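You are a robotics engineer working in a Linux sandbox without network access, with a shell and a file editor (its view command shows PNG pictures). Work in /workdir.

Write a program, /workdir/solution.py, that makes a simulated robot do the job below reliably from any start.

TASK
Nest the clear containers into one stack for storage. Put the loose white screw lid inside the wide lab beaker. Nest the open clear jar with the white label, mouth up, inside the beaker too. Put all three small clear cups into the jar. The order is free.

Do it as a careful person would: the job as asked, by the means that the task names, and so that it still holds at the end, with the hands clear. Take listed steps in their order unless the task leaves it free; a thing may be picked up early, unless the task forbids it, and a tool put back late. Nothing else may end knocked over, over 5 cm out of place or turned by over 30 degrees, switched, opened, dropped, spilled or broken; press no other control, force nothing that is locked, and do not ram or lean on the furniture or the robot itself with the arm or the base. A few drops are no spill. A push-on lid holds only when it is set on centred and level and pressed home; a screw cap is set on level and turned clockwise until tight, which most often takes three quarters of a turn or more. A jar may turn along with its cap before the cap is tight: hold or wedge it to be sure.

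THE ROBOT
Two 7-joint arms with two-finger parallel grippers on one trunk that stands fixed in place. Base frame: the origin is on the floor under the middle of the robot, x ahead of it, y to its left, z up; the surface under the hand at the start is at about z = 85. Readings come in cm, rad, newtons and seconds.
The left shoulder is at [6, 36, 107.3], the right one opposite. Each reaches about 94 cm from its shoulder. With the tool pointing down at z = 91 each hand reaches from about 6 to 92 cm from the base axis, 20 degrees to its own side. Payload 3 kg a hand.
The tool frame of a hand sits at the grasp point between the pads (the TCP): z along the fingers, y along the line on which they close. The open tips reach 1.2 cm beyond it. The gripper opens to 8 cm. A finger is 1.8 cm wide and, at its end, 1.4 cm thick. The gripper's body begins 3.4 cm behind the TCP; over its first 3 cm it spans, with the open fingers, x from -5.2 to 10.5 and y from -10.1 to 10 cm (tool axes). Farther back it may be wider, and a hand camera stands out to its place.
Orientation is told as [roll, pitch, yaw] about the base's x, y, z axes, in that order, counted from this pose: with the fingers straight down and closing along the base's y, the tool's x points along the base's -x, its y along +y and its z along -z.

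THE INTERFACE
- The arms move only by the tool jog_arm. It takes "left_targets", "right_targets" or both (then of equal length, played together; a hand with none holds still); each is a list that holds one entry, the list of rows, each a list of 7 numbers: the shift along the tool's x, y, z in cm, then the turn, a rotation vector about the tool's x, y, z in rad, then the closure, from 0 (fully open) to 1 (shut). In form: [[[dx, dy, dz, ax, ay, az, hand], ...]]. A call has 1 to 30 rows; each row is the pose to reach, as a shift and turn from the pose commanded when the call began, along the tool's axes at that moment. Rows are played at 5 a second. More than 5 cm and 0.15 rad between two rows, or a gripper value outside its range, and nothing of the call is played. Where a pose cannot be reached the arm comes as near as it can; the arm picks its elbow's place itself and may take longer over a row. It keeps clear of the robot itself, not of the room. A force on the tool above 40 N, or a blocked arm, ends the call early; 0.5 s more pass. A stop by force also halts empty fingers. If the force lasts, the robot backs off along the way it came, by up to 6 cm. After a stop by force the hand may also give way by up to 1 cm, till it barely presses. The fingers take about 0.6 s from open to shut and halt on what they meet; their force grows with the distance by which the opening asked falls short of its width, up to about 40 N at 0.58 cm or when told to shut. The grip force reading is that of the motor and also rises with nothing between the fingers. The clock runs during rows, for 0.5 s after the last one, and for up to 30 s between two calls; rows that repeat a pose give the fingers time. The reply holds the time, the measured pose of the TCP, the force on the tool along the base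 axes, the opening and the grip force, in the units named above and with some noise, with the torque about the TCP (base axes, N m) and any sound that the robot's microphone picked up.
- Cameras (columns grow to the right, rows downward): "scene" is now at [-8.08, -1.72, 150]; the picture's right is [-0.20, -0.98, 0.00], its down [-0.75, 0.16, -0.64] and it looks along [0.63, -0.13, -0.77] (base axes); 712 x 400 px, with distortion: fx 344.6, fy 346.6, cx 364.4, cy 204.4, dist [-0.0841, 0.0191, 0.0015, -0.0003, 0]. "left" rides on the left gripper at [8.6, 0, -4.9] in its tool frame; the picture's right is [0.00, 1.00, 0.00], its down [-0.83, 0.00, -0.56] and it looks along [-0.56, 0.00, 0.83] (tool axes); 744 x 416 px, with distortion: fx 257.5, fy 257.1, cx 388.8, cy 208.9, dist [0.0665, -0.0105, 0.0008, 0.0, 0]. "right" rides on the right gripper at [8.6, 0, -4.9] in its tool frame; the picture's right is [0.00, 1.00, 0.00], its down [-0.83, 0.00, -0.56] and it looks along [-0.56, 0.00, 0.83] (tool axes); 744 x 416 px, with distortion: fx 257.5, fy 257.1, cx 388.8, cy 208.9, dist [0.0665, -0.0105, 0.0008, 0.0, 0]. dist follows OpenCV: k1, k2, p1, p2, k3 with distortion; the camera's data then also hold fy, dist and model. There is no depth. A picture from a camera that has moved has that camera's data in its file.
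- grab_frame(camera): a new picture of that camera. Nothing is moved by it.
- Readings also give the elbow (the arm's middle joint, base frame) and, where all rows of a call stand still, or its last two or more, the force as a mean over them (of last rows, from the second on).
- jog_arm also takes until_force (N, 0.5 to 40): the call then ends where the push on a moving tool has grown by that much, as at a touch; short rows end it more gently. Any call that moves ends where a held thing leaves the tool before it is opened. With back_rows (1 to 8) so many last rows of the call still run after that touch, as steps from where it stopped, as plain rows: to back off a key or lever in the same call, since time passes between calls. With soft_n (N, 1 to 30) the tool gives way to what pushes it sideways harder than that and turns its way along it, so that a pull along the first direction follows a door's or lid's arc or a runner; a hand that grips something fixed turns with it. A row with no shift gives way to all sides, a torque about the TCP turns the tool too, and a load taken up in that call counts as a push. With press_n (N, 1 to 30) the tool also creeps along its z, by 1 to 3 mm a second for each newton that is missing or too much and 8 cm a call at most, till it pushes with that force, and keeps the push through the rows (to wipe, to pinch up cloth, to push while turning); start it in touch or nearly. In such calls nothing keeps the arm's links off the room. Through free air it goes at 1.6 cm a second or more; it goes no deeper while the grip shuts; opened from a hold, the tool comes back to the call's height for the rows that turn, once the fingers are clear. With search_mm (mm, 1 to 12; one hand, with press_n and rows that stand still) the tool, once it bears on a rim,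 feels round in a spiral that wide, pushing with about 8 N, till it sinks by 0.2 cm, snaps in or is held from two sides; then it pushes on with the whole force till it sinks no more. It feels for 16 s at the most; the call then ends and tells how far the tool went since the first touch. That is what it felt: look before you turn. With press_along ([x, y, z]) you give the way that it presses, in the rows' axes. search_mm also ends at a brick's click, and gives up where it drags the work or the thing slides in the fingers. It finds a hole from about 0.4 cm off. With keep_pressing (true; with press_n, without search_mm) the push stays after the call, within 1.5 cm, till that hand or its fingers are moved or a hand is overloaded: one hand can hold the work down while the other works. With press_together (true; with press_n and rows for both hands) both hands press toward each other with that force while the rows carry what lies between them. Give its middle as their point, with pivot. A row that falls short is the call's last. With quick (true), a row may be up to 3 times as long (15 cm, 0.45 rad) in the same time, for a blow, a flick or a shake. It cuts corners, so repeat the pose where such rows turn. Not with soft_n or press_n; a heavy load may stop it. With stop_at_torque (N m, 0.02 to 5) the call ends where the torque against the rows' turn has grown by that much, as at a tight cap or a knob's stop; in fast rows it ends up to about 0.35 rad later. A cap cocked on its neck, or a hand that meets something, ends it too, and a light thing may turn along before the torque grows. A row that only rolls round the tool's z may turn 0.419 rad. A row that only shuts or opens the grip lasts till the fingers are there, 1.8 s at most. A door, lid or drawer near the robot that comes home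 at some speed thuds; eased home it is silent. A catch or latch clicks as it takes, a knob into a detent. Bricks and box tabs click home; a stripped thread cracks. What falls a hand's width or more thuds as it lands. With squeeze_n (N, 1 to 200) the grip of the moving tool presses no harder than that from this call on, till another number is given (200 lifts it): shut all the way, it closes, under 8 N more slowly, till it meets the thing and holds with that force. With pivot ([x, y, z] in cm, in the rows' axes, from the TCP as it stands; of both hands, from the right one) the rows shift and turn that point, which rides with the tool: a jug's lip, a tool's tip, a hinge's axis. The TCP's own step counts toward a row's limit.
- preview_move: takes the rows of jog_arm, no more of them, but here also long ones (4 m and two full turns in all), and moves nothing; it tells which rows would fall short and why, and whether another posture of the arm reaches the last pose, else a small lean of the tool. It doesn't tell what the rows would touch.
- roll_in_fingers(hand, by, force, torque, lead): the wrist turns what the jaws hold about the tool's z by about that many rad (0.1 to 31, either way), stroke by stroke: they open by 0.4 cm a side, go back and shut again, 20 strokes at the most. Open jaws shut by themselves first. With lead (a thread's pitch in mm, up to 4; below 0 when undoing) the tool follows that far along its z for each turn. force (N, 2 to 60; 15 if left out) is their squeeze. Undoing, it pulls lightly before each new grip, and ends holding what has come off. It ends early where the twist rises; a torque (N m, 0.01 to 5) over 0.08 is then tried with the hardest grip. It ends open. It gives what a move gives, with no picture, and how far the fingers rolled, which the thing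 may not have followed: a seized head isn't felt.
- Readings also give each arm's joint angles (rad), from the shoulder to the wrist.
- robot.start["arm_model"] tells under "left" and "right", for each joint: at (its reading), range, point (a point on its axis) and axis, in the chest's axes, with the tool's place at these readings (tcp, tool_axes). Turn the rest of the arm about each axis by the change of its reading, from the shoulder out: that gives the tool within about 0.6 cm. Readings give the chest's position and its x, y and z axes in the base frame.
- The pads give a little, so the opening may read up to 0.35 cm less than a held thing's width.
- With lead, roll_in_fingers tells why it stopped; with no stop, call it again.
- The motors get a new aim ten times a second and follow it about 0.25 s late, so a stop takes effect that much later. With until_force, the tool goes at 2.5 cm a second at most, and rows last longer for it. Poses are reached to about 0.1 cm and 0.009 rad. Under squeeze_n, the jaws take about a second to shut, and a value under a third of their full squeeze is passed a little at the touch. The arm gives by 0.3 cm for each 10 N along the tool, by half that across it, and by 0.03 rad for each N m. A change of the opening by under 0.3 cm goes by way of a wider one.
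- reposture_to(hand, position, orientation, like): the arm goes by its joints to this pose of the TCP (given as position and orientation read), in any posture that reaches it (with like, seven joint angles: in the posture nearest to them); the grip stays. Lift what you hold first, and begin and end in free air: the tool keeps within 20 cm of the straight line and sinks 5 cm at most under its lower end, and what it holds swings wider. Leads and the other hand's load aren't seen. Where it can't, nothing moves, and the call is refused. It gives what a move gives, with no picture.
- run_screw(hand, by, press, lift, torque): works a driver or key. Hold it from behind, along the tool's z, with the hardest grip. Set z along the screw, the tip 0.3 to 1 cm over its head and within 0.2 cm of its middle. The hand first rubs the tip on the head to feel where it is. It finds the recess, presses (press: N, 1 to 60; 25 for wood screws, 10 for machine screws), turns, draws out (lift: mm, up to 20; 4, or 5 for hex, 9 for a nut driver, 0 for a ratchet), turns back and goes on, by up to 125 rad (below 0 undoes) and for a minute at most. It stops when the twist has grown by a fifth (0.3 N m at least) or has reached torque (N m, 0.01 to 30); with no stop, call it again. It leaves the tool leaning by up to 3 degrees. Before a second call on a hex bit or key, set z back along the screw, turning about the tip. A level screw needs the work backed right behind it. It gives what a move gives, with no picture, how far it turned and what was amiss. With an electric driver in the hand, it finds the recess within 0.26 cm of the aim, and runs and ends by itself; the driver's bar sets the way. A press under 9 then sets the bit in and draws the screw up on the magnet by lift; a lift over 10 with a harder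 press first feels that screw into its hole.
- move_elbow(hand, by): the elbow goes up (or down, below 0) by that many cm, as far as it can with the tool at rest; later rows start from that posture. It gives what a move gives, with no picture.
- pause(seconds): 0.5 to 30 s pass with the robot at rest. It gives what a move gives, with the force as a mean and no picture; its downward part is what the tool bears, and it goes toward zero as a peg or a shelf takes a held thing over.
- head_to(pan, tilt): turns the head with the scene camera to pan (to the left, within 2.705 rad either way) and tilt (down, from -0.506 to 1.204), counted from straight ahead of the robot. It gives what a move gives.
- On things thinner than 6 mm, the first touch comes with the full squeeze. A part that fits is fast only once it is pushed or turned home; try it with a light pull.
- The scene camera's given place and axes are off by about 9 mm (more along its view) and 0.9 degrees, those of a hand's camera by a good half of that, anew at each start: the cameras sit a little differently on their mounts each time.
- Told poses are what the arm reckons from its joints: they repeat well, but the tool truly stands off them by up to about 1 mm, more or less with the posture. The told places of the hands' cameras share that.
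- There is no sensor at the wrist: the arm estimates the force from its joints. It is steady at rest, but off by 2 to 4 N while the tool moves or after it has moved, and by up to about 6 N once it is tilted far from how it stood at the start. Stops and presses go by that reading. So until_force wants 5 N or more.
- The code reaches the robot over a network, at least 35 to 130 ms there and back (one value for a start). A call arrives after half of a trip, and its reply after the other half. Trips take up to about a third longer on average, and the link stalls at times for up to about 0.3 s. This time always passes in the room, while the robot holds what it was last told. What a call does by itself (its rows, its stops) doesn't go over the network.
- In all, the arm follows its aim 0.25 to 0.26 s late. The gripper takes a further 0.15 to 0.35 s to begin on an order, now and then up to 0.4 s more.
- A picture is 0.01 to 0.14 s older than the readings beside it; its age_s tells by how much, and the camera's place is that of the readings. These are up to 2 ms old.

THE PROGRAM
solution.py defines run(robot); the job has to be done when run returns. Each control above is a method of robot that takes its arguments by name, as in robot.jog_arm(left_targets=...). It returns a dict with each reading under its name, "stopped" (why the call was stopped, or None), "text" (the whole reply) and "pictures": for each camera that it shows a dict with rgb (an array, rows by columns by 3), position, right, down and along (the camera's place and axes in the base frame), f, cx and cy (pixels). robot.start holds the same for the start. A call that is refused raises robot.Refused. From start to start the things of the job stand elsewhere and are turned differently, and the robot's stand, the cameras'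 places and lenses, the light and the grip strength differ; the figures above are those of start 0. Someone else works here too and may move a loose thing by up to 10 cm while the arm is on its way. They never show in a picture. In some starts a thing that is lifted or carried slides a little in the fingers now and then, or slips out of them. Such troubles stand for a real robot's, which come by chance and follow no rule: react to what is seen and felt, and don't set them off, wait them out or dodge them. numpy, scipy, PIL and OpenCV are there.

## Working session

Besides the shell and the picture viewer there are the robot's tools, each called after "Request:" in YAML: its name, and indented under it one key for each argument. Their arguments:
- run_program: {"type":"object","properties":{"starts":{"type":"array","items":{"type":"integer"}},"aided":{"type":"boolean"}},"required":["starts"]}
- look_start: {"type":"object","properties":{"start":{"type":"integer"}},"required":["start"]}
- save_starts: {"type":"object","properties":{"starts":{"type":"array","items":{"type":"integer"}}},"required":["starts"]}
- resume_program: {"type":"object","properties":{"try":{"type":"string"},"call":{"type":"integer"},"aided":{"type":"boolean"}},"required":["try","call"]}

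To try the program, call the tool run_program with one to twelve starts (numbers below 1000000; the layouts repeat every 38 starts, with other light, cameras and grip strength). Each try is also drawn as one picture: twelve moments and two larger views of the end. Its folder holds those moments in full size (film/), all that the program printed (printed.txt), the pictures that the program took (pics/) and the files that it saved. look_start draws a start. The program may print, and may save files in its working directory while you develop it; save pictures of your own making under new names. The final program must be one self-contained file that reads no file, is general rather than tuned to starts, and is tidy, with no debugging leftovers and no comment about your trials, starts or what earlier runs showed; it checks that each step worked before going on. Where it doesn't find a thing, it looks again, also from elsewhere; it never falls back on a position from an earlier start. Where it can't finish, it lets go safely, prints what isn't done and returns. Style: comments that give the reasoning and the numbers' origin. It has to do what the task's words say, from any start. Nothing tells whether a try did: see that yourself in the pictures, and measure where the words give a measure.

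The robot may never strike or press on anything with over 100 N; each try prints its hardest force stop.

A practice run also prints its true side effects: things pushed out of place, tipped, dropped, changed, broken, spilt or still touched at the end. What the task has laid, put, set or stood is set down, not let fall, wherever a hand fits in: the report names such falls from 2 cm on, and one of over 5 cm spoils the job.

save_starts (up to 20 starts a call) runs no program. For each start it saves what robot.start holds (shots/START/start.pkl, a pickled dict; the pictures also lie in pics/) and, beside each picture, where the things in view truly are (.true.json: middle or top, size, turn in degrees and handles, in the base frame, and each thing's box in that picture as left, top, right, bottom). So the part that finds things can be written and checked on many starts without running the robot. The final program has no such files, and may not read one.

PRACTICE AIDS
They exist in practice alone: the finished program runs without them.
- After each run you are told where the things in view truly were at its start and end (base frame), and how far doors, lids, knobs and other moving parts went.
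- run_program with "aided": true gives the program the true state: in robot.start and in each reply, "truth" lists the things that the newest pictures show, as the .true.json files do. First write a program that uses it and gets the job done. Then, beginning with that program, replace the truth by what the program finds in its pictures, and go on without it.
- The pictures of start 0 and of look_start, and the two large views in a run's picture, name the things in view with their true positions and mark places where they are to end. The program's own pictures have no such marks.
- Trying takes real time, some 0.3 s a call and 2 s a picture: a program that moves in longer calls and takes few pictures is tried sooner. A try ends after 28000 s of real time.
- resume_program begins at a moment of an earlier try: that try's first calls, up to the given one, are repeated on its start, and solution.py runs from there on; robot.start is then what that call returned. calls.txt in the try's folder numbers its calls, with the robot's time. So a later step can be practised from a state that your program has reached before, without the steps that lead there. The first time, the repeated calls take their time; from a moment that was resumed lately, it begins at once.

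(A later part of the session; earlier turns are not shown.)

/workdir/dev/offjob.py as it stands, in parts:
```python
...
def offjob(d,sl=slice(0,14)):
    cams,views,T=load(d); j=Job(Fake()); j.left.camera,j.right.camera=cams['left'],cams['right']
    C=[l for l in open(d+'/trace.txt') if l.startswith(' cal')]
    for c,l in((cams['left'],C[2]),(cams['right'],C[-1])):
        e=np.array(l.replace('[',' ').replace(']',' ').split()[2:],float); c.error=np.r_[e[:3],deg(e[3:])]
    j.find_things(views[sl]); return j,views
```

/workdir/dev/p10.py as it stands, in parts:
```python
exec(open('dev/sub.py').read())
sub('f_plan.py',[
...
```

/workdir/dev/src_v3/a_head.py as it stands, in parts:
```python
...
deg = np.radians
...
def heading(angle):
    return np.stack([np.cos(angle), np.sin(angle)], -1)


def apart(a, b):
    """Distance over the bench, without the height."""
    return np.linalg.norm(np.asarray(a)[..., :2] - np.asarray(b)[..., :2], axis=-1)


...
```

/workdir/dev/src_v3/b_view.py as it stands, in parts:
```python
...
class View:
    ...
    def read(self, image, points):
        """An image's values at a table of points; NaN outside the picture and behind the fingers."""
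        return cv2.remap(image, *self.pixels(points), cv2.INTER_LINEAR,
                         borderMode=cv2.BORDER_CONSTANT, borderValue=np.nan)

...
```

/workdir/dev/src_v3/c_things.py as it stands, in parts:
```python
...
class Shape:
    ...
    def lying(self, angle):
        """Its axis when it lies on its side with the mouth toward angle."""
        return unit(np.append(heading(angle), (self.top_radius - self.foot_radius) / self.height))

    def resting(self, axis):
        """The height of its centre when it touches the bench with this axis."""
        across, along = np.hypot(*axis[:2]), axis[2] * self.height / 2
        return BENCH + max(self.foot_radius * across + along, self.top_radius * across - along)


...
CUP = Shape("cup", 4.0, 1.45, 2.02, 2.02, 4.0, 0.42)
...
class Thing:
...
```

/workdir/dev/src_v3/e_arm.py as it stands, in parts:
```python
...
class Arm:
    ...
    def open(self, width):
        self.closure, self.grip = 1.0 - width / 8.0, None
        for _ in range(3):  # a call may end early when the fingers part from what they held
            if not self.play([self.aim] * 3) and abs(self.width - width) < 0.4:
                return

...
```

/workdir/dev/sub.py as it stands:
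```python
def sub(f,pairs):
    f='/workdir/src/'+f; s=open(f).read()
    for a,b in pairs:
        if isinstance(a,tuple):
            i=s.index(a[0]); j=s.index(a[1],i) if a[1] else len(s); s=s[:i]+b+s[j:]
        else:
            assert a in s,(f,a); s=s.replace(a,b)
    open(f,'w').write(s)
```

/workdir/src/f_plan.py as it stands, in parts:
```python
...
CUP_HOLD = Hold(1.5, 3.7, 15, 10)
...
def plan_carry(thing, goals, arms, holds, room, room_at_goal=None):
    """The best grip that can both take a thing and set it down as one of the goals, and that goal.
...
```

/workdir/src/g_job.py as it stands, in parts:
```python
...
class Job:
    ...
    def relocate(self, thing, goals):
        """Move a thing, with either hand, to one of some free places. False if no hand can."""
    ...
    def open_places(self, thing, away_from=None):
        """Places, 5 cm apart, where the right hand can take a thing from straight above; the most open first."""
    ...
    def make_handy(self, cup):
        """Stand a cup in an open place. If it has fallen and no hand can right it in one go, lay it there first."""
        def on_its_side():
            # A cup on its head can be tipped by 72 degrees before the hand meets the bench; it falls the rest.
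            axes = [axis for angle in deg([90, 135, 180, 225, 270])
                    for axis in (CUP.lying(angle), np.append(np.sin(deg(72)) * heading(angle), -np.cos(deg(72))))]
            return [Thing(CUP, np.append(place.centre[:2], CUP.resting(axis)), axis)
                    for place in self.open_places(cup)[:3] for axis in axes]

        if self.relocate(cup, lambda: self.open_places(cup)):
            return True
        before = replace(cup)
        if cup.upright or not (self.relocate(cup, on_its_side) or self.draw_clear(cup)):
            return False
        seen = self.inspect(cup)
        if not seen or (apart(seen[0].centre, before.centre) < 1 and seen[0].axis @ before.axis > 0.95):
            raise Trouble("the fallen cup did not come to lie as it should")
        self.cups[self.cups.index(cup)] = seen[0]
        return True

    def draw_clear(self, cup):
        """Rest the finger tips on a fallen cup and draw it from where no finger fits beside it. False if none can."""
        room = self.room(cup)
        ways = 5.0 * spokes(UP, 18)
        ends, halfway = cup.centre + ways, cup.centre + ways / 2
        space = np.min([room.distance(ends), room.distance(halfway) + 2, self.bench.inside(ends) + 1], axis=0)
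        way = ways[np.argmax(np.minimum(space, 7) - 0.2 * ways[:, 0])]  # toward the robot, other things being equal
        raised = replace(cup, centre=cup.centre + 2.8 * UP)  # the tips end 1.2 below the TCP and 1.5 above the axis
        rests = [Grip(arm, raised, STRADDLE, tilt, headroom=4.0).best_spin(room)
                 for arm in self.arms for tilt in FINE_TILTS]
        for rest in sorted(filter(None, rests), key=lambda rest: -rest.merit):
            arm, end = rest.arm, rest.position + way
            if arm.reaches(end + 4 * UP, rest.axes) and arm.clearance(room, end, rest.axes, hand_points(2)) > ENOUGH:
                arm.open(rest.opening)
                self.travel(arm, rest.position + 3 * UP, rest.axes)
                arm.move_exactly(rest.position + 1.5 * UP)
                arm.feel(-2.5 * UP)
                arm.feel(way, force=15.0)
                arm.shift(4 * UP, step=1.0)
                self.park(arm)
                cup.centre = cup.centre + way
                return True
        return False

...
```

```bash
cd /workdir && awk '$1>=160 && $1<=170' runs/078_start17/trace.txt | cut -c1-150; grep -n draw_clear runs/078_start17/trace.txt | tail -9 | cut -c1-150; echo; grep -h draw_clear runs/078_start0/trace.txt runs/078_start10/trace.txt runs/078_start12/trace.txt | cut -c1-150; cat dev/offjob.py; cat src/e_arm.py
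```

```text
160 r 84.49 -35.50 92.55 s3 l6,11 w1.83 f1,1,-3 e2 travel<draw_clear<make_handy 
161 r 84.49 -35.52 91.08 s3 l6,11 w1.83 f-0,1,-3 e2 move_exactly<draw_clear<make_handy 
162 r 84.50 -35.56 89.99 s3 l6,11 w1.83 f-1,0,-2 e2 feel<draw_clear<make_handy stopped in row 7 (right hand): the force on the tool changed
163 r 79.56 -36.33 89.98 s3 l6,11 w1.83 f-0,-1,-3 e1 feel<draw_clear<make_handy 
164 r 79.56 -36.37 93.99 s3 l6,11 w1.83 f-2,1,-2 e1 shift<draw_clear<make_handy 
165 r 79.56 -36.31 101.97 s3 l6,11 w1.83 f-1,-1,-3 e1 travel<park<draw_clear 
166 r 45.04 -37.95 102.06 s-0 l0,0 w1.83 f-1,-1,-3 e-0 travel<park<draw_clear 
167 r 45.05 -37.93 112.15 s-0 l-0,0 w1.83 f-1,0,-4 e-0 travel<park<draw_clear 
168 r 45.03 -37.93 120.13 s-0 l-0,0 w1.83 f-2,0,-2 e-1 go_home<park<draw_clear 
169 r 45.01 -37.93 120.12 s-0 l-0,0 w8.00 f-2,0,-2 e-1 open<look_round<inspect 
170 r 44.96 -37.91 102.15 s-0 l-0,0 w8.00 f-3,-1,-2 e-1 travel<look_round<inspect 
200:262 r 83.97 -35.22 92.71 s10 l1,-2 w1.83 f-0,2,-3 e4 travel<draw_clear<make_handy 
201:263 r 83.95 -35.23 91.06 s10 l1,-2 w1.83 f-1,0,-2 e3 move_exactly<draw_clear<make_handy 
202:264 r 84.03 -35.24 89.52 s10 l1,-2 w1.83 f-1,0,-1 e4 feel<draw_clear<make_handy stopped in row 9 (right hand): the force on the tool changed
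203:265 r 79.08 -34.40 89.73 s10 l1,-2 w1.86 f1,1,1 e3 feel<draw_clear<make_handy 
204:266 r 79.05 -34.41 93.47 s10 l1,-2 w1.83 f-1,1,-1 e3 shift<draw_clear<make_handy 
205:267 r 79.05 -34.38 102.01 s10 l1,-2 w1.83 f-1,-1,-3 e3 travel<park<draw_clear 
206:268 r 45.04 -37.97 101.88 s-0 l0,-0 w1.83 f-3,-0,-2 e-2 travel<park<draw_clear 
207:269 r 45.03 -37.99 111.91 s-0 l0,-0 w1.83 f-2,0,-1 e-3 travel<park<draw_clear 
208:270 r 45.00 -37.88 119.96 s-0 l0,-0 w1.83 f-0,-0,-3 e-3 go_home<park<draw_clear 

151 r 44.97 -38.04 119.96 s0 l-0,0 w2.29 f0,0,-0 e-1 open<draw_clear<make_handy 
152 r 44.97 -38.04 119.96 s0 l-0,0 w1.99 f-0,1,0 e-1 open<draw_clear<make_handy 
153 r 44.95 -37.98 101.99 s0 l0,0 w1.83 f1,0,-0 e-1 travel<draw_clear<make_handy 
154 r 73.09 -25.73 102.03 s-65 l1,-1 w1.83 f0,1,-0 e-2 travel<draw_clear<make_handy 
155 r 73.14 -25.73 92.58 s-65 l1,-0 w1.83 f-1,-1,-0 e-2 travel<draw_clear<make_handy 
156 r 73.08 -25.72 91.00 s-65 l1,-0 w1.83 f-1,1,1 e-2 move_exactly<draw_clear<make_handy 
157 r 73.12 -25.71 89.58 s-65 l1,-0 w1.83 f-1,-1,1 e-2 feel<draw_clear<make_handy stopped in row 8 (right hand): the force on the tool changed
158 r 68.28 -24.83 89.82 s-65 l2,-0 w1.84 f3,2,5 e-2 feel<draw_clear<make_handy 
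159 r 68.15 -24.90 93.50 s-65 l1,-0 w1.83 f-2,1,-0 e-2 shift<draw_clear<make_handy 
160 r 68.18 -24.87 101.95 s-65 l1,-0 w1.83 f-1,-0,-0 e-1 travel<park<draw_clear 
161 r 44.97 -38.04 101.89 s0 l0,-0 w1.83 f-0,-1,1 e-2 travel<park<draw_clear 
162 r 44.98 -38.09 111.93 s0 l0,-0 w1.83 f0,0,-1 e-2 travel<park<draw_clear 
163 r 45.00 -38.04 119.92 s0 l0,-0 w1.83 f-0,1,-1 e-2 go_home<park<draw_clear 
158 r 45.04 -37.98 119.96 s-0 l0,0 w2.01 f0,-1,-0 e-1 open<draw_clear<make_handy 
159 r 45.01 -37.99 101.95 s-0 l0,-0 w1.84 f0,0,-2 e-1 travel<draw_clear<make_handy 
160 r 68.86 -18.41 101.99 s-85 l1,1 w1.84 f-1,-0,-2 e-4 travel<draw_clear<make_handy 
161 r 68.83 -18.38 92.49 s-85 l1,1 w1.84 f1,-1,-2 e-4 travel<draw_clear<make_handy 
162 r 68.84 -18.40 91.02 s-85 l1,1 w1.84 f1,0,-2 e-4 move_exactly<draw_clear<make_handy 
163 r 68.90 -18.44 89.61 s-85 l1,1 w1.84 f1,0,-0 e-4 feel<draw_clear<make_handy stopped in row 8 (right hand): the force on the tool changed
164 r 63.92 -17.48 89.59 s-85 l1,1 w1.84 f1,-1,-2 e-4 feel<draw_clear<make_handy 
165 r 63.91 -17.51 93.59 s-85 l1,1 w1.84 f0,0,-3 e-3 shift<draw_clear<make_handy 
166 r 63.98 -17.55 101.94 s-85 l1,1 w1.84 f0,-2,-2 e-2 travel<park<draw_clear 
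167 r 44.99 -38.01 102.00 s0 l-0,0 w1.84 f-0,-0,-2 e-2 travel<park<draw_clear 
168 r 45.05 -38.02 112.00 s0 l-0,0 w1.84 f0,-1,-3 e-3 travel<park<draw_clear 
169 r 45.06 -38.07 119.98 s0 l-0,0 w1.84 f0,-0,-2 e-3 go_home<park<draw_clear 
159 r 45.03 -37.99 119.99 s-0 l-0,0 w1.89 f-1,-0,2 e-2 open<draw_clear<make_handy 
160 r 44.98 -38.05 98.60 s-0 l-0,0 w1.80 f-0,-2,2 e-1 travel<draw_clear<make_handy 
161 r 85.59 -12.82 98.64 s-5 l10,0 w1.80 f-0,1,0 e-5 travel<draw_clear<make_handy 
162 r 85.60 -12.80 92.57 s-5 l10,0 w1.80 f-1,-1,2 e-4 travel<draw_clear<make_handy 
163 r 85.60 -12.79 91.00 s-5 l10,0 w1.80 f-2,-0,2 e-4 move_exactly<draw_clear<make_handy 
164 r 85.61 -12.77 89.69 s-5 l10,0 w1.80 f-2,0,2 e-4 feel<draw_clear<make_handy stopped in row 8 (right hand): the force on the tool changed
165 r 82.41 -8.94 89.74 s-5 l10,0 w1.80 f-2,-2,3 e-4 feel<draw_clear<make_handy 
166 r 82.39 -8.94 93.62 s-5 l10,0 w1.80 f-2,0,2 e-3 shift<draw_clear<make_handy 
167 r 82.38 -8.92 101.91 s-5 l10,0 w1.80 f-1,-1,1 e-4 travel<park<draw_clear 
168 r 44.82 -37.79 101.87 s-0 l0,0 w1.80 f-1,0,2 e-2 travel<park<draw_clear 
169 r 44.86 -37.80 111.92 s-0 l0,0 w1.80 f-1,0,0 e-3 travel<park<draw_clear 
170 r 44.87 -37.83 119.97 s-0 l0,0 w1.80 f-1,1,2 e-3 go_home<park<draw_clear 
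exec(open('/workdir/dev/off.py').read()); exec(compile(open('src/g_job.py').read(),'g','exec'))
class Fake:
    start={h+k:v for h,s in(('left',1),('right',-1)) for k,v in(('_position',[45,38*s,120]),('_orientation',[0,0,0]),('_grip_width',8),('_elbow',[0,36*s,139]),('_wrist_force',[0,0,0]))}
    def preview_move(s,**k): return {'text':''}
def offjob(d,sl=slice(0,14)):
    cams,views,T=load(d); j=Job(Fake()); j.left.camera,j.right.camera=cams['left'],cams['right']
    C=[l for l in open(d+'/trace.txt') if l.startswith(' cal')]
    for c,l in((cams['left'],C[2]),(cams['right'],C[-1])):
        e=np.array(l.replace('[',' ').replace(']',' ').split()[2:],float); c.error=np.r_[e[:3],deg(e[3:])]
    j.find_things(views[sl]); return j,views
# ---------------------------------------------------------------- one arm

class Arm:
    """Absolute moves, grips and pictures for one arm, on top of the relative rows of jog_arm."""

    def __init__(self, robot, side):
        self.robot, self.side = robot, side
        self.sign = 1 if side == "left" else -1
        self.shoulder = np.array([6.0, 36.0 * self.sign, 107.3])
        self.home = np.array([45.0, 38.0 * self.sign, 120.0])
        self.camera = Camera()
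        self.closure = 0.0
        self.grip = None  # the Grip by which it holds something
        self.read(robot.start)
        self.aim = self.position, self.axes

    def read(self, reply):
        self.position = np.array(reply[self.side + "_position"])
        self.axes = Rotation.from_euler("xyz", reply[self.side + "_orientation"]).as_matrix() @ DOWN
        self.width = reply[self.side + "_grip_width"]
        self.force = np.array(reply[self.side + "_wrist_force"])
        self.elbow = np.array(reply[self.side + "_elbow"])

    def body(self):
        """Points of the hand and of what it holds, in the tool frame."""
        return np.vstack([hand_points(self.width)] + ([self.grip.load()] if self.grip else []))

    def wrist_turn(self, spin, position):
        """How far the last joint is from the middle of its range, which lies 45 degrees off the arm's line."""
        way = position - self.shoulder
        return wrap(spin - np.arctan2(way[..., 1], way[..., 0]) + self.sign * deg(45))

    def wrist(self, position, axes):
        """From the arm's model: the wrist sits 20.7 cm behind the TCP and 8.8 cm toward the shoulder."""
        fingers = axes[..., 2]
        way = self.shoulder - position
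        return position - 20.7 * fingers + 8.8 * unit(way - (way * fingers).sum(axis=-1, keepdims=True) * fingers)

    def reaches(self, position, axes, margin=1.0):
        """The wrist gets 71.9 cm from the shoulder, and the last joint turns 164 degrees each way."""
        stretch = np.linalg.norm(self.wrist(position, axes) - self.shoulder, axis=-1)
        turned = np.abs(self.wrist_turn(spin_and_lean(axes)[0], position))
        return (stretch < 71.9 - 0.8 * margin) & (turned < deg(164 - 14 * margin))

    def clearance(self, room, position, axes, body):
        """Of the hand's body and of the forearm, 13 cm thick, which at its lowest points at the shoulder."""
        wrist = self.wrist(position, axes)[..., None, :]
        forearm = wrist + np.arange(0, 25, 3)[:, None] * unit(self.shoulder - wrist)
        return np.minimum(room.clearance(position, axes, body), room.distance(forearm).min(axis=-1) - 6.5)

    def swivel(self):
        """The angle by which the elbow is swung out of the upright plane through shoulder and wrist."""
        along = unit(self.wrist(self.position, self.axes) - self.shoulder)
        aside = unit(np.cross(UP, along))
        return np.arctan2((self.elbow - self.shoulder) @ aside, (self.elbow - self.shoulder) @ np.cross(along, aside))

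    def raise_elbow(self):
        """Near its limits the arm swings the elbow aside and leaves it there, short of reach and close to the wall."""
        if abs(self.swivel()) > deg(20):
            with contextlib.suppress(self.robot.Refused):
                self.read(self.robot.move_elbow(hand=self.side, by=30.0))

    def go_home(self):
        """From free air to the arm's place off the bench, and into the same posture each time."""
        self.try_move(self.home, DOWN)
        if abs(self.swivel()) > deg(8) or np.linalg.norm(self.position - self.home) > 1:
            self.read(self.robot.reposture_to(hand=self.side, position=self.home.tolist(), orientation=[0.0, 0.0, 0.0],
                                              like=[0.0, -0.5, 0.0, 2.3, 0.0, 1.4, 0.0]))  # elbow up, no twists
            self.aim = self.home, DOWN

    def rows(self, poses):
        origin, base = self.aim
        return {self.side + "_targets": [[[*(base.T @ (position - origin)).tolist(),
                                           *Rotation.from_matrix(base.T @ axes).as_rotvec().tolist(), self.closure]
                                          for position, axes in poses]]}

    def could_move(self, position, axes, rise=10.0):
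        """Whether the robot's own preview gets there from where the arm is, by way of a place above."""
        poses = self.line(self.aim, (position + rise * UP, axes), coarse=4.0) + [(position, axes)]
        return self.side + " hand would fall short" not in self.robot.preview_move(**self.rows(poses))["text"]

    def play(self, poses, **options):
        """Run through (position, axes) poses. Returns why it ended early, or None."""
        for first in range(0, len(poses), 30):
            batch = poses[first:first + 30]
            reply = self.robot.jog_arm(**self.rows(batch), **options)
            self.read(reply)
            self.aim = batch[-1]
            # Rows count from the commanded pose, which falls back to the measured one at any stop.
            why = reply["stopped"]
            if not why and self.side + " hand out of reach" in reply["text"]:
                why = "out of reach"
            if why or "press_n" in options:
                self.aim = self.position, self.axes
                return why
        return None

    def line(self, start, end, step=4.0, coarse=1.0):
        """Poses along a straight line; spin and lean change evenly, so the wrist never winds the wrong way."""
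        (spin, lean), (end_spin, end_lean) = spin_and_lean(start[1]), spin_and_lean(end[1])
        wound = self.wrist_turn(end_spin, end[0]) - self.wrist_turn(spin, start[0])
        swing = wound + wrap(end_spin - spin - wound)
        angle = abs(swing) + np.linalg.norm(end_lean - lean)
        count = int(np.ceil(max(np.linalg.norm(end[0] - start[0]) / step, angle / 0.14, 1) / coarse))
        return [(start[0] + part * (end[0] - start[0]), tool_axes(spin + part * swing, lean + part * (end_lean - lean)))
                for part in np.arange(1, count + 1) / count]

    def try_move(self, position, axes=None, step=4.0, **options):
        goal = np.array(position, float), self.aim[1] if axes is None else axes
        return self.play(self.line(self.aim, goal, step), **options)

    def move(self, position, axes=None, step=4.0, **options):
        why = self.try_move(position, axes, step, **options)
        if why:
            raise Trouble(f"the {self.side} hand stopped: {why}")

    def move_exactly(self, position, axes=None, step=4.0):
        """Move, then take out the tenth of a cm or so by which the joints fall short."""
        self.move(position, axes, step)
        for _ in range(4):
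            miss = position - self.position
            if np.abs(miss).max() < 0.06:
                break
            self.move(self.aim[0] + 0.6 * miss)

    def shift(self, by, step=4.0):
        self.move(self.aim[0] + by, step=step)

    def feel(self, by, axes=None, force=6.0, step=0.3):
        """Shift slowly till something is touched; the force reading wanders by 4 N. True at a touch."""
        why = self.try_move(self.aim[0] + by, axes, step, until_force=force)
        if why and ("reach" in why or "left the tool" in why):
            raise Trouble(f"the {self.side} hand stopped: {why}")
        return bool(why)

    def open(self, width):
        self.closure, self.grip = 1.0 - width / 8.0, None
        for _ in range(3):  # a call may end early when the fingers part from what they held
            if not self.play([self.aim] * 3) and abs(self.width - width) < 0.4:
                return

    def shut(self, squeeze):
        self.closure = 1.0
        for _ in range(3):
            if not self.play([self.aim] * 3, squeeze_n=squeeze):
                break
        return self.width

    def look(self):
        self.play([self.aim])  # the arm follows 0.25 s late and the picture is up to 0.14 s old
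        picture = self.robot.grab_frame(camera=self.side)["pictures"][self.side]
        return View(picture, self.camera, self.position, self.axes, self.width)
```

```bash
cd /workdir && cp -r src dev/src_v4 && cat > dev/p11.py <<'EOF'
exec(open('dev/sub.py').read())
sub('g_job.py',[
('''        def on_its_side():
            # A cup on its head can be tipped by 72 degrees before the hand meets the bench; it falls the rest.
            axes = [axis for angle in deg([90, 135, 180, 225, 270])
                    for axis in (CUP.lying(angle), np.append(np.sin(deg(72)) * heading(angle), -np.cos(deg(72))))]
            return [Thing(CUP, np.append(place.centre[:2], CUP.resting(axis)), axis)
                    for place in self.open_places(cup)[:3] for axis in axes]

        if self.relocate(cup, lambda: self.open_places(cup)):
            return True
        before = replace(cup)
        if cup.upright or not (self.relocate(cup, on_its_side) or self.draw_clear(cup)):
            return False
''','''        if self.relocate(cup, lambda: self.open_places(cup)):
            return True
        before = replace(cup)
        if cup.upright or not (self.relocate(cup, lambda: self.ways_to_lay(cup)) or self.draw_clear(cup)):
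            return False
'''),
('''    def draw_clear(self, cup):''','''    def ways_to_lay(self, cup):
        """Poses on its side in open places, from which a fallen cup could then be stood up."""
        room, goals = self.room(cup), []
        for place, angle in itertools.product(self.open_places(cup)[:3], deg([180, 135, 225, 90, 270])):
            # A cup on its head can be tipped by 72 degrees before the hand meets the bench; it falls the rest.
            axes = CUP.lying(angle), np.append(np.sin(deg(72)) * heading(angle), -np.cos(deg(72)))
            laid = [Thing(CUP, np.append(place.centre[:2], CUP.resting(axis)), axis) for axis in axes]
            if plan_carry(laid[0], [place], self.arms, [CUP_HOLD], room)[0]:
                goals += laid
        return goals

    def draw_clear(self, cup):'''),
])
EOF
python3 dev/p11.py && cat > dev/t30.py <<'EOF'
exec(open('dev/offjob.py').read())
import time
j,views=offjob('runs/078_start12')
print([c.centre.round(1) for c in j.cups], j.bench.front)
cup=min(j.cups,key=lambda c:apart(c.centre,[77,-19]))
for pos,h in (((74.3,-25.8),90),((82,-9),170)):
    cup.centre=np.array([*pos,86.7]); cup.axis=CUP.lying(deg(h))
    t=time.time(); P=j.open_places(cup); print('open',[p.centre[:2] for p in P], round(time.time()-t,1))
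    t=time.time(); print('direct',plan_carry(cup,P,j.arms,[CUP_HOLD],j.room(cup))[0] is not None, round(time.time()-t,1))
    t=time.time(); G=j.ways_to_lay(cup); print('ways',[(g.centre[:2],round(np.degrees(np.arctan2(g.axis[1],g.axis[0])))) for g in G[::2]], round(time.time()-t,1))
    t=time.time(); p,g=plan_carry(cup,G,j.arms,[CUP_HOLD],j.room(cup)); print(p and (p.arm.side,np.degrees(p.tilt)), g and (g.centre,g.axis), round(time.time()-t,1))
    if g:
        cup.centre,cup.axis=g.centre,g.axis
        p,g=plan_carry(cup,j.open_places(cup),j.arms,[CUP_HOLD],j.room(cup)); print(' then',p and (p.arm.side,np.degrees(p.tilt)), g and (g.centre,g.axis))
EOF
python3 dev/t30.py
```

```text
[array([ 69.7, -14.8,  87. ]), array([ 77.4, -18.9,  87. ]), array([77.8, -0.9, 87. ])] 65.5000000000003
open [array([ 74.52, -25.78]), array([ 73.52, -30.78]), array([ 78.52, -10.78]), array([ 78.52, -31.78]), array([ 75.52, -20.78]), array([ 69.52, -26.78]), array([ 77.52, -15.78]), array([ 70.52, -21.78]), array([ 79.52, -26.78]), array([ 83.52, -30.78])] 0.3
direct False 0.5
ways [(array([ 74.52, -25.78]), -135), (array([ 74.52, -25.78]), -90), (array([ 73.52, -30.78]), 180), (array([ 73.52, -30.78]), 135), (array([ 73.52, -30.78]), -135), (array([ 73.52, -30.78]), -90)] 3.2
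('right', np.float64(-82.0)) (array([ 74.52      , -25.78      ,  86.71764815]), array([-1.81859854e-16, -9.89998933e-01,  1.41074848e-01])) 0.2
 then ('right', np.float64(-59.99999999999999)) (array([ 74.52, -25.78,  87.  ]), array([0., 0., 1.]))
open [array([ 74.52, -24.78]), array([ 75.52, -29.78]), array([ 78.52, -10.78]), array([ 70.52, -28.78]), array([ 80.52, -31.78]), array([ 76.52, -19.78]), array([ 69.52, -22.78])] 0.2
direct False 0.5
ways [(array([ 74.52, -24.78]), -135), (array([ 74.52, -24.78]), -90), (array([ 75.52, -29.78]), 180), (array([ 75.52, -29.78]), 135), (array([ 75.52, -29.78]), -135), (array([ 75.52, -29.78]), -90)] 3.0
('right', np.float64(-81.0)) (array([ 74.52      , -24.78      ,  86.71764815]), array([-1.81859854e-16, -9.89998933e-01,  1.41074848e-01])) 0.7
 then ('right', np.float64(-59.99999999999999)) (array([ 73.52, -29.78,  87.  ]), array([0., 0., 1.]))
```

```bash
cd /workdir && awk '$1>=80 && $1<=190' runs/078_start9/trace.txt | cut -c1-120 | grep -v "park<" | head -70; ls -d runs/*start9; for d in runs/07*start9; do echo $d; head -c 900 $d/printed.txt; done
```

```text
80 r 65.94 2.09 93.02 s90 l-0,0 w8.00 f2,-0,1 e0 travel<look_round<take_stock 
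81 r 65.93 2.09 93.01 s90 l-0,0 w8.00 f2,0,1 e0 _look<look_round<take_stock 
83 r 65.92 2.08 94.48 s90 l-0,0 w8.00 f1,-0,-0 e0 travel<look_round<take_stock 
84 r 65.92 2.03 94.53 s-0 l-0,0 w8.00 f1,0,1 e11 travel<look_round<take_stock 
85 r 65.93 2.03 91.50 s-0 l-0,0 w8.00 f0,1,-0 e11 travel<look_round<take_stock 
86 r 65.93 2.02 91.47 s-0 l-0,0 w8.00 f1,1,-0 e11 _look<look_round<take_stock 
93 r 45.02 -37.99 120.00 s0 l-0,-0 w8.00 f0,1,2 e-1 open<look_round<inspect 
94 r 44.98 -37.99 98.53 s0 l-0,-0 w8.00 f1,0,1 e-1 travel<look_round<inspect 
95 r 85.01 -29.21 98.46 s180 l-0,-0 w8.00 f0,-0,0 e-12 travel<look_round<inspect 
96 r 84.96 -29.16 95.51 s-180 l-0,-0 w8.00 f1,0,0 e-11 travel<look_round<inspect 
97 r 84.96 -29.17 95.52 s-180 l-0,-0 w8.00 f1,-0,-1 e-12 _look<look_round<inspect 
99 r 81.51 -23.21 95.44 s134 l-0,0 w8.00 f1,0,0 e-5 travel<look_round<inspect 
100 r 84.97 -29.17 95.56 s90 l-0,0 w8.00 f1,0,1 e1 travel<look_round<inspect 
101 r 84.97 -29.21 95.47 s90 l-0,0 w8.00 f0,0,0 e2 _look<look_round<inspect 
103 r 85.00 -29.15 95.47 s-0 l0,-0 w8.00 f2,1,-0 e12 travel<look_round<inspect 
104 r 85.00 -29.16 95.47 s-0 l0,0 w8.00 f1,1,-0 e13 _look<look_round<inspect 
106 r 81.47 -23.14 95.43 s-45 l0,-0 w8.00 f1,0,1 e19 travel<look_round<inspect 
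107 r 84.96 -29.23 95.41 s-90 l0,0 w8.00 f0,-0,1 e28 travel<look_round<inspect 
108 r 84.96 -29.20 95.45 s-90 l0,0 w8.00 f1,0,1 e27 _look<look_round<inspect 
115 r 45.04 -38.03 119.98 s-0 l0,0 w8.00 f1,0,-0 e-5 open<look_round<inspect 
134 r 44.99 -38.05 102.00 s-0 l0,0 w8.00 f1,0,1 e-3 travel<look_round<inspect 
135 r 81.24 -19.15 102.00 s90 l18,4 w8.00 f2,-1,-1 e1 travel<look_round<inspect 
136 r 81.28 -19.13 93.45 s90 l18,4 w8.00 f1,0,-1 e1 travel<look_round<inspect 
137 r 81.29 -19.10 93.46 s90 l18,4 w8.00 f1,-1,-1 e1 _look<look_round<inspect 
139 r 81.23 -19.10 95.01 s90 l18,4 w8.00 f2,-0,-1 e1 travel<look_round<inspect 
140 r 82.76 -18.74 94.98 s-0 l0,-0 w8.00 f1,-0,0 e14 travel<look_round<inspect 
141 r 82.75 -18.71 95.18 s-0 l0,0 w8.00 f1,0,0 e14 travel<look_round<inspect 
142 r 82.75 -18.70 95.17 s-0 l0,0 w8.00 f2,-0,-0 e14 _look<look_round<inspect 
145 r 82.72 -18.72 94.97 s-0 l0,0 w8.00 f0,0,2 e14 travel<look_round<inspect 
146 r 81.26 -19.06 95.00 s-90 l18,4 w8.00 f1,-0,-0 e23 travel<look_round<inspect 
148 r 81.28 -19.08 93.48 s-90 l18,4 w8.00 f1,-1,1 e19 travel<look_round<inspect 
149 r 81.28 -19.06 93.47 s-90 l18,4 w8.00 f1,-0,-0 e19 _look<look_round<inspect 
156 r 45.04 -38.02 119.99 s0 l0,-0 w8.00 f2,0,0 e-1 open<look_round<inspect 
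157 r 45.02 -37.96 99.71 s0 l0,-0 w8.00 f2,0,1 e-1 travel<look_round<inspect 
158 r 81.76 -13.42 99.77 s-180 l0,0 w8.00 f2,0,1 e-14 travel<look_round<inspect 
159 r 81.74 -13.49 93.75 s-180 l0,0 w8.00 f1,1,1 e-14 travel<look_round<inspect 
160 r 81.75 -13.51 93.72 s-180 l0,0 w8.00 f1,0,0 e-13 _look<look_round<inspect 
162 r 81.77 -13.44 93.72 s90 l-0,-0 w8.00 f1,-0,0 e-2 travel<look_round<inspect 
163 r 81.79 -13.49 93.72 s90 l-0,-0 w8.00 f1,0,0 e-2 _look<look_round<inspect 
165 r 81.80 -13.60 93.75 s-0 l0,0 w8.00 f1,-0,0 e10 travel<look_round<inspect 
166 r 81.79 -13.58 93.74 s-0 l0,0 w8.00 f1,0,-0 e10 _look<look_round<inspect 
173 r 45.00 -38.00 119.98 s0 l0,-0 w8.00 f2,0,1 e-1 open<take<work 
174 r 45.00 -37.94 102.01 s0 l-0,-0 w8.00 f2,0,1 e-1 travel<take<work 
175 r 73.35 -20.33 102.03 s6 l0,0 w8.00 f1,0,1 e-3 travel<take<work 
176 r 73.36 -20.34 94.25 s6 l-0,0 w8.00 f1,1,2 e-3 travel<take<work 
177 r 73.37 -20.35 94.20 s6 l-0,0 w8.00 f0,-0,1 e-3 shift<find_again<take 
178 r 73.37 -20.35 94.21 s6 l-0,0 w8.00 f1,0,0 e-3 _look<find_again<take 
180 r 73.37 -20.35 94.20 s6 l-0,0 w5.50 f0,0,1 e-3 open<take<work 
181 r 73.29 -20.38 90.80 s6 l-0,0 w5.50 f1,1,0 e-3 move_exactly<take<work 
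182 r 73.25 -20.46 90.93 s6 l-0,0 w5.50 f-0,-0,0 e-3 move_exactly<take<work 
183 r 73.25 -20.44 88.73 s6 l-0,0 w5.50 f-0,2,2 e-3 feel<take<work 
184 r 73.24 -20.45 88.75 s6 l-0,0 w5.50 f-0,2,2 e-3 move_exactly<take<work 
185 r 73.28 -20.43 88.65 s6 l-0,0 w3.67 f0,0,2 e-3 shut<take<work 
186 r 73.24 -20.47 89.47 s6 l-0,0 w3.67 f1,-0,-0 e-4 shift<take<work 
188 r 73.30 -20.42 95.51 s6 l-0,0 w3.67 f1,2,-0 e-3 travel<work<run 
189 r 70.38 -11.53 95.49 s0 l0,-0 w3.67 f1,-0,1 e-4 travel<work<run 
190 r 70.35 -11.52 95.99 s-0 l0,0 w3.67 f1,0,0 e-3 travel<work<run 
runs/073_start9
runs/078_start9
runs/073_start9
 insp(85,-29)s50 c(85,-29)e-2+1+0 s70 az1.0 h0 T0
stock l(66,2)e-5+8+5s79 b(75,14)e+12+4+5s60 j(77,2)e-9+6+0s73 c(73,-20)e+1-1+0s85 c(68,23)e-4+12+0s76 c(85,-29)e-2+1+0s70
 130 lid l t0 ; 163 cup l t0 ; 195 cup r t10 ; again l j(72,-4)e-13+10+0 off7.5
 244 jar l t0 ; 280 jar r t0 yaw+0; 360 cup r t0 yaw-0; seat 87.6; 432 cup r t0 yaw-0; neck 87.4 91.2; seat 87.4 90.1; 536 cup r t0 yaw-2; seat 87.4 90.1 92.7; 589 jar l t0 ;Looking again: the left hand stopped: stopped in row 4 (left hand): the held thing left the tool; the commanded pose is now the measured one
stock l(75,14)e-3+7+5s64 b(75,14)e+14+4+5s59 j(65,-6)e-3+9+0s56
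 659 jar l t0 ;stock b(75,14)e+14+4+5s55 j(75,14)e-5+7+0s62
Done.
runs/078_start9
 insp(85,-29)s50
 insp(83,-19)s36
 insp(82,-14)s33
stock l(66,2)e-5+6+5s79 b(75,14)e+14+6+5s60 j(77,2)e-8+8+0s74 c(73,-20)e+5+1+0s85 c(68,23)e-4+11+0s76
 187 cup r t0 ;Looking again: EXP drop
 insp(83,-19)s38
 insp(82,-14)s32
stock l(66,2)e-5+6+5s77 b(75,14)e+14+4+5s58 j(77,2)e-8+8+0s70 c(68,23)e-3+12+0s77 c(77,-27)e+15-4+0s60
 resumed
 END [([68.0, 22.0, 87.0], 0), ([76.0, -27.0, 87.0], 0), ([42.0, 12.0, 2.0], 84)]
CUT stood
mem 328
```

```bash
cd /workdir && cat src/d_bench.py; sed -n 110,220p src/c_things.py
```

```text
# ---------------------------------------------------------------- what is in the way

class Bench:
    """How high things stand on the bench, apart from the things of the job.

    Wherever a camera sees the mat, all along that ray is air. What no ray has passed counts as solid.
    """
    XS, YS, STEP, CEILING = (30, 112), (-62, 62), 0.5, 122.0
    BORDER = 0.8  # the white strip between the mat and the bench's edge

    def __init__(self, views, things):
        self.cells = grid(self.XS, self.YS, self.STEP, BENCH)
        levels = BENCH + np.concatenate([np.arange(0, 16), np.arange(16, 36, 2)])
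        lowest, masks = [], [(view, view.bare()) for view in views]
        for view, bare in masks:
            air = np.array([view.read(bare, self.cells + (z - BENCH) * UP) > 0.99 for z in levels])
            lowest.append(np.where(air.any(axis=0), levels[air.argmax(axis=0)], self.CEILING))
        self.heights = np.sort(lowest, axis=0)[1]  # two views have to agree: glass can mirror the mat
        self.front = self.edge(masks, 0, grid((45, 75), (-25, 30), 0.1, BENCH)[:, ::10])
        self.right = self.edge(masks, 1, grid((self.front + 2, self.front + 25), (-55, -15), 0.1, BENCH)[::10])
        self.heights[(self.cells[..., 0] < self.front + 2) | (self.cells[..., 1] < self.right + 2)] = BENCH
        for thing in things:
            self.heights[thing.distance(self.cells, flat=True) < 1.2] = BENCH
        # A flat top keeps a roof over it that no ray passes. So a low thing that is 5 cm broad, such as
        # the sponge, is taken to be as high as its lowest quarter.
        low = (self.heights > BENCH) & (self.heights < BENCH + 12)
        blobs = ndimage.label(low)[0]
        for number in np.unique(blobs[ndimage.binary_erosion(low, np.ones((10, 10)))]):
            blob = blobs == number
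            self.heights[blob] = np.minimum(self.heights[blob], np.percentile(self.heights[blob], 25))
        # Rays slip past the top of thin things such as the nozzle tips, which stand 3 cm high.
        self.heights[self.heights > BENCH] = np.maximum(self.heights[self.heights > BENCH], BENCH + 3.0)

    def edge(self, masks, way, points):
        """Where the bench begins along x (way 0) or y (way 1)."""
        mat = np.nansum([view.read(bare, points) for view, bare in masks], axis=0) > 1.5
        first = np.take_along_axis(points[..., way], np.expand_dims(mat.argmax(axis=way), way), way).ravel()
        return float(np.median(first[mat.any(axis=way)])) - self.BORDER

    def inside(self, points):
        """How far points are from the nearer edge; below 0 off the bench."""
        return np.minimum(points[..., 0] - self.front, points[..., 1] - self.right)

    def near_edge(self, point):
        return self.inside(point) < 6

    def height(self, point):
        """The typical height within 1 cm of a point."""
        return np.median(self.heights[apart(self.cells, point) < 1.0])

    def index(self, points):
        """Indices along z, x and y of the cells that hold points."""
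        cell = np.rint((points - [self.XS[0], self.YS[0], BENCH]) / self.STEP).astype(np.int32)
        tops = *self.heights.shape, int((self.CEILING + 6 - BENCH) / self.STEP)
        return tuple(np.clip(cell[..., i], 0, tops[i] - 1) for i in (2, 0, 1))


class Room:
    """Distances to all that a hand must not touch: the bench, what stands on it, and the other hand."""

    def __init__(self, bench, things, other_hand):
        self.bench = bench
        heights = bench.heights.copy()
        for thing in things:
            top = max(thing.top[2], thing.centre[2] + thing.shape.top_radius * (not thing.upright))
            under = thing.distance(bench.cells, flat=True) < 0.25
            heights[under] = np.maximum(heights[under], top)
        levels = np.arange(BENCH, bench.CEILING + 6, bench.STEP)
        air = (levels[:, None, None] >= np.where(heights > BENCH, heights + 0.25, 0)).astype(np.uint8)
        air[bench.index(other_hand[other_hand[:, 2] < bench.CEILING - 8])] = 0
        # Squared distances within each level, then across the levels as far as any plan asks: 11 cm.
        within = np.array([np.minimum(cv2.distanceTransform(level, cv2.DIST_L2, cv2.DIST_MASK_PRECISE), 99) ** 2
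                           for level in air])
        least = within.copy()
        for by in range(1, int(11 / bench.STEP) + 1):
            np.minimum(least[by:], within[:-by] + by ** 2, out=least[by:])
            np.minimum(least[:-by], within[by:] + by ** 2, out=least[:-by])
        self.field = np.sqrt(least) * bench.STEP

    def distance(self, points):
        return self.field[self.bench.index(points)] + np.maximum(points[..., 2] - self.bench.CEILING - 6, 0)

    def clearance(self, positions, axes, body):
        """For each pose, the least distance of a body's points. The flat bench may come 0.6 cm nearer."""
        points = np.asarray(positions)[..., None, :] + body @ np.swapaxes(axes, -1, -2)
        off_bench = np.maximum(points[..., 2] - BENCH + 0.6, -self.bench.inside(points))
        return np.minimum(self.distance(points), off_bench).min(axis=-1)


def box(xs, ys, zs):
    """Points over the faces of a box, 1 cm apart at most."""
    lines = [np.linspace(low, high, int(np.ceil(abs(high - low))) + 1) for low, high in (xs, ys, zs)]
    points = np.stack(np.meshgrid(*lines, indexing="ij"), -1)
    face = np.ones(points.shape[:3], bool)
    face[1:-1, 1:-1, 1:-1] = False
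    return points[face]


def hand_points(opening):
    """The hand in its tool frame: sizes from the task, and from the other hand's pictures of it."""
    finger = np.vstack([box((-0.9, 0.9), (0, 1.4), (-1.2, 1.2)), box((-1.2, 1.2), (0, 2.8), (-3.4, -1.2))])
    finger = finger + [0, opening / 2, 0]
    wrist = np.vstack([spokes(UP, 24) * 5.5 - z * UP for z in np.arange(10, 26, 1.5)])
    return np.vstack([finger, finger * [1, -1, 1], wrist,
                      box((-2.6, 2.6), (-10.1, 10.1), (-10, -3.4)),   # the gripper's body
                      box((-5.2, -2.6), (-2.2, 2.2), (-10, -4.7)),    # a box on its back
                      box((2.6, 10.5), (-1.6, 1.6), (-9, -4.5))])     # the camera on its stalk




def scores(views, shape, centres, axis=UP, gap=0.25):
    """The mean evidence over all views; the few probes added keep a sliver of outline from scoring high."""
    flat = centres.reshape(-1, 3)
    total, count = np.zeros(len(flat)), np.full(len(flat), 6.0 * np.sqrt(len(views)))
    for view in views:
        for first in range(0, len(flat), 2000):
            part = slice(first, first + 2000)
            table = evidence(view, shape, flat[part], axis, gap)
            total[part] += np.nansum(table, axis=1)
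            count[part] += np.isfinite(table).sum(axis=1)
    return (total / count).reshape(centres.shape[:-1])


def refine(views, thing, ways=np.eye(3)[:2], step=0.15):
    """Climb to the best centre along the given ways, with ever finer steps."""
    moves = np.array(list(itertools.product(range(-2, 3), repeat=len(ways)))) @ np.array(ways)
    centre = thing.centre
    while step > 0.01:
        tries = centre + moves * step
        centre = tries[scores(views, thing.shape, tries, thing.axis, max(step, 0.12)).argmax()]
        step /= 2
    return replace(thing, centre=centre, score=float(scores(views, thing.shape, centre[None], thing.axis)[0]))


def search(views, shape, xs, ys, most=1, z=None, axis=UP):
    """The best few places for a thing within the ranges, best first; by default standing on the bench."""
    # The score of a thin line peaks within 0.15 cm, which a single close view must not step over.
    step = 0.4 if shape is CUP else 0.3 if xs[1] - xs[0] > 4 else 0.12
    places = grid(xs, ys, step, shape.resting(axis) if z is None else z)
    table = scores(views, shape, places, axis)
    found = []
    for _ in range(most):
        best = places[np.unravel_index(table.argmax(), table.shape)]
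        table[apart(places, best) < 1.8 * shape.top_radius] = -1
        found.append(refine(views, Thing(shape, best, axis)))
    return sorted(found, key=lambda thing: -thing.score)


def search_any_way_up(views, shape, xs, ys):
    """The best pose for a thing that may have fallen: upright, upside down or on its side."""
    def best(axes, xs, ys):
        return max((search(views, shape, xs, ys, axis=axis)[0] for axis in axes), key=lambda thing: thing.score)

    thing = best([UP, -UP] + [shape.lying(angle) for angle in deg(np.arange(0, 360, 30))], xs, ys)
    if abs(thing.axis[2]) > 0.9:
        return thing
    angles = np.arctan2(thing.axis[1], thing.axis[0]) + deg(np.arange(-20, 21, 5))
    return best([shape.lying(angle) for angle in angles], *around(thing.centre, 0.8))


def distinct(things):
    """The best first, without those that share a better one's place."""
    kept = []
    for thing in sorted(things, key=lambda thing: -thing.score):
        if all(apart(thing.centre, other.centre) > 1.4 * thing.shape.top_radius for other in kept):
            kept.append(thing)
    return kept


def search_roughly(views, shape, xs, ys):
    """Where a thing stands, to 2 cm: before calibration the views disagree by that much."""
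    places = grid(xs, ys, 0.3, BENCH + shape.height / 2)
    table = sum(ndimage.maximum_filter(scores([view], shape, places), 13) for view in views)
    return Thing(shape, places[np.unravel_index(ndimage.gaussian_filter(table, 3).argmax(), table.shape)])


def around(point, reach):
    return (point[0] - reach, point[0] + reach), (point[1] - reach, point[1] + reach)


def calibrate(camera, views, things):
    """Find how the camera sits on its mount: every view has to put each thing in the same place.

    Its told place is off by up to 1.5 cm, while a cup has to be set over the jar's neck to 0.1 cm.
    Earlier calls still count.
    """
    camera.landmarks += [(replace(thing), views) for thing in things]
    for _ in range(2):  # the first round makes more of the things recognisable for the second
        sightings = [(index, view.told, ray) for index, (thing, views) in enumerate(camera.landmarks)
                     for view in views for ray in sight(view, thing)]

        def misses(unknowns):
            camera.error = unknowns[:6]
            places = unknowns[6:].reshape(-1, 2)
            # The first terms lean weakly toward what was told, in case the views leave something open.
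            parts = [unknowns[:3] * 0.02, unknowns[3:6], (unknowns[6:] - first[6:]) * 0.002]
            for index, told, ray in sightings:
                position, axes = camera.place(told)
                mark = np.append(places[index], camera.landmarks[index][0].mark[2])
                parts.append(np.cross(mark - position, axes @ ray))
            return np.concatenate(parts)

        unknowns = first = np.concatenate([camera.error] + [thing.mark[:2] for thing, _ in camera.landmarks])
        for scale in (1.0, 0.2, 0.05):  # a false sighting loses its say as the scale shrinks
            unknowns = optimize.least_squares(misses, unknowns, loss="cauchy", f_scale=scale, x_scale="jac").x
        camera.error = unknowns[:6]


def sight(view, thing):
    """The ray to a thing's mark in the camera's own axes, if all of the mark shows; as a list of one or none."""
    seen = max((search([view], thing.shape, *around(thing.centre, 2.7), z=thing.centre[2] + off)[0]
                for off in (-1.0, 0.0, 1.0)), key=lambda guess: guess.score)
    seen = refine([view], seen, view.told[1].T * [[1], [1], [3]], 0.1)
    whole = np.isfinite(evidence(view, seen.shape, seen.centre[None], UP, 0.25)).mean() > 0.8
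    position, axes = view.camera.place(view.told)
    return [axes.T @ unit(seen.mark - position)] * bool(whole and seen.score > 1.2 * thing.shape.convincing)
```

```bash
cd /workdir && cat src/b_view.py; cat dev/build.py; python3 dev/build.py; wc -l solution.py; awk 'length>120' solution.py | wc -l; python3 -m pyflakes solution.py 2>&1 | head; grep -n -i -E "truth|open\(.*['\"]|start [0-9]|trial|earlier run|debug|print" solution.py
```

```text
# ---------------------------------------------------------------- pictures

@dataclass
class Camera:
    """What is learned about one hand camera: how it really sits, and how it sees the mat."""
    error: np.ndarray = field(default_factory=lambda: np.zeros(6))  # shift and turn, in its own axes
    mat: np.ndarray = None                                          # the mat's blueness and greenness
    landmarks: list = field(default_factory=list)                   # (thing, views) to work the error out from

    def place(self, told):
        position, axes = told
        return position + axes @ self.error[:3], axes @ turn(self.error[3:])


class View:
    """One picture of a hand camera, with its geometry."""

    def __init__(self, picture, camera, tcp, tool, opening):
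        self.camera = camera
        self.lens = [float(picture[key]) for key in ("f", "fy", "cx", "cy")]
        self.distortion = [float(value) for value in picture["dist"]]
        axes = Rotation.from_matrix(np.array([picture[key] for key in ("right", "down", "along")]).T)
        self.told = np.array(picture["position"], float), axes.as_matrix()

        # In logarithms, light and shade change the brightness but not the two colour measures.
        light = np.log(cv2.GaussianBlur(picture["rgb"].astype(np.float32), (0, 0), 0.7) + 2.0)
        # The hand's own fingers, drawn a little fat, are blanked out.
        fingers = np.zeros(light.shape[:2], np.uint8)
        for side in (-1, 1):
            corners = [(x * half, side * (opening / 2 + y), z)
                       for z, half, back in ((1.5, 1.2, 1.8), (-3.4, 1.5, 3.2))
                       for x in (-1, 1) for y in (-0.3, back)]
            outline = np.stack(self.pixels(tcp + np.array(corners) @ tool.T, 3.0), -1)
            cv2.fillConvexPoly(fingers, cv2.convexHull(outline.astype(np.int32)), 1)
        light[fingers > 0] = np.nan
        red, green, blue = light.transpose(2, 0, 1)
        self.brightness = (red + green + blue) / 3
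        self.blueness = cv2.GaussianBlur(blue - red, (0, 0), 0.7)
        self.greenness = cv2.GaussianBlur(green - (blue + red) / 2, (0, 0), 0.7)

    @property
    def position(self):
        return self.camera.place(self.told)[0]

    def pixels(self, points, widest=1.8):
        """Columns and rows of points. Those behind the camera or far outside land off the picture."""
        position, axes = self.camera.place(self.told)
        local = (points - position).astype(np.float32) @ axes.astype(np.float32)
        depth = np.maximum(local[..., 2], 1e-3)
        x, y = (np.clip(local[..., i] / depth, -widest, widest) for i in (0, 1))
        k1, k2, p1, p2, k3 = self.distortion
        square = x * x + y * y
        held = np.minimum(square, 3.5)  # the polynomial holds only out to the picture's corners
        radial = 1 + held * (k1 + held * (k2 + held * k3))
        fx, fy, cx, cy = self.lens
        return (fx * (x * radial + 2 * p1 * x * y + p2 * (square + 2 * x * x)) + cx,
                fy * (y * radial + 2 * p2 * x * y + p1 * (square + 2 * y * y)) + cy)

    def read(self, image, points):
        """An image's values at a table of points; NaN outside the picture and behind the fingers."""
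        return cv2.remap(image, *self.pixels(points), cv2.INTER_LINEAR,
                         borderMode=cv2.BORDER_CONSTANT, borderValue=np.nan)

    def paleness(self, points=None):
        """0 on the blue mat, about 0.4 through a clear cup and 1 on white or grey things; at points or all over."""
        blueness = self.blueness if points is None else self.read(self.blueness, points)
        return (np.float32(self.camera.mat[0]) - blueness) / np.float32(0.36)

    def bare(self):
        """1 where the mat is seen, 0 elsewhere. Black plastic can match its hue, but is far darker."""
        hue = (np.abs(self.paleness()) < 0.22) & (np.abs(self.greenness - self.camera.mat[1]) < 0.06)
        level = np.median(self.brightness[hue]) if hue.any() else 0.0
        mask = (hue & (np.abs(self.brightness - level) < 0.6)).astype(np.uint8)
        return cv2.morphologyEx(cv2.medianBlur(mask, 3), cv2.MORPH_OPEN, np.ones((3, 3))).astype(np.float32)


def learn_mat(camera, views):
    """The mat is what most of the bench in front of the robot shows."""
    bench = grid((68, 84), (-25, 30), 0.5, BENCH)
    camera.mat = np.array([np.nanmedian([view.read(getattr(view, name), bench) for view in views])
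                           for name in ("blueness", "greenness")])


import glob,sys
s=''.join(open(f).read() for f in sorted(glob.glob('/workdir/src/*.py')))
if len(sys.argv)>1: s+='\nHOOKS=%r\n'%''.join(open('/workdir/dev/%s.py'%h).read() for h in sys.argv[1:])+open('/workdir/dev/shim.py').read()
open('/workdir/solution.py','w').write(s); compile(s,'s','exec')
1517 solution.py
0
python3.13: No module named pyflakes
1509:                print("Done.")
1514:            print("Looking again:", trouble)
1517:    print("Not done:", "; ".join(job.undone()) or "the last check")
```

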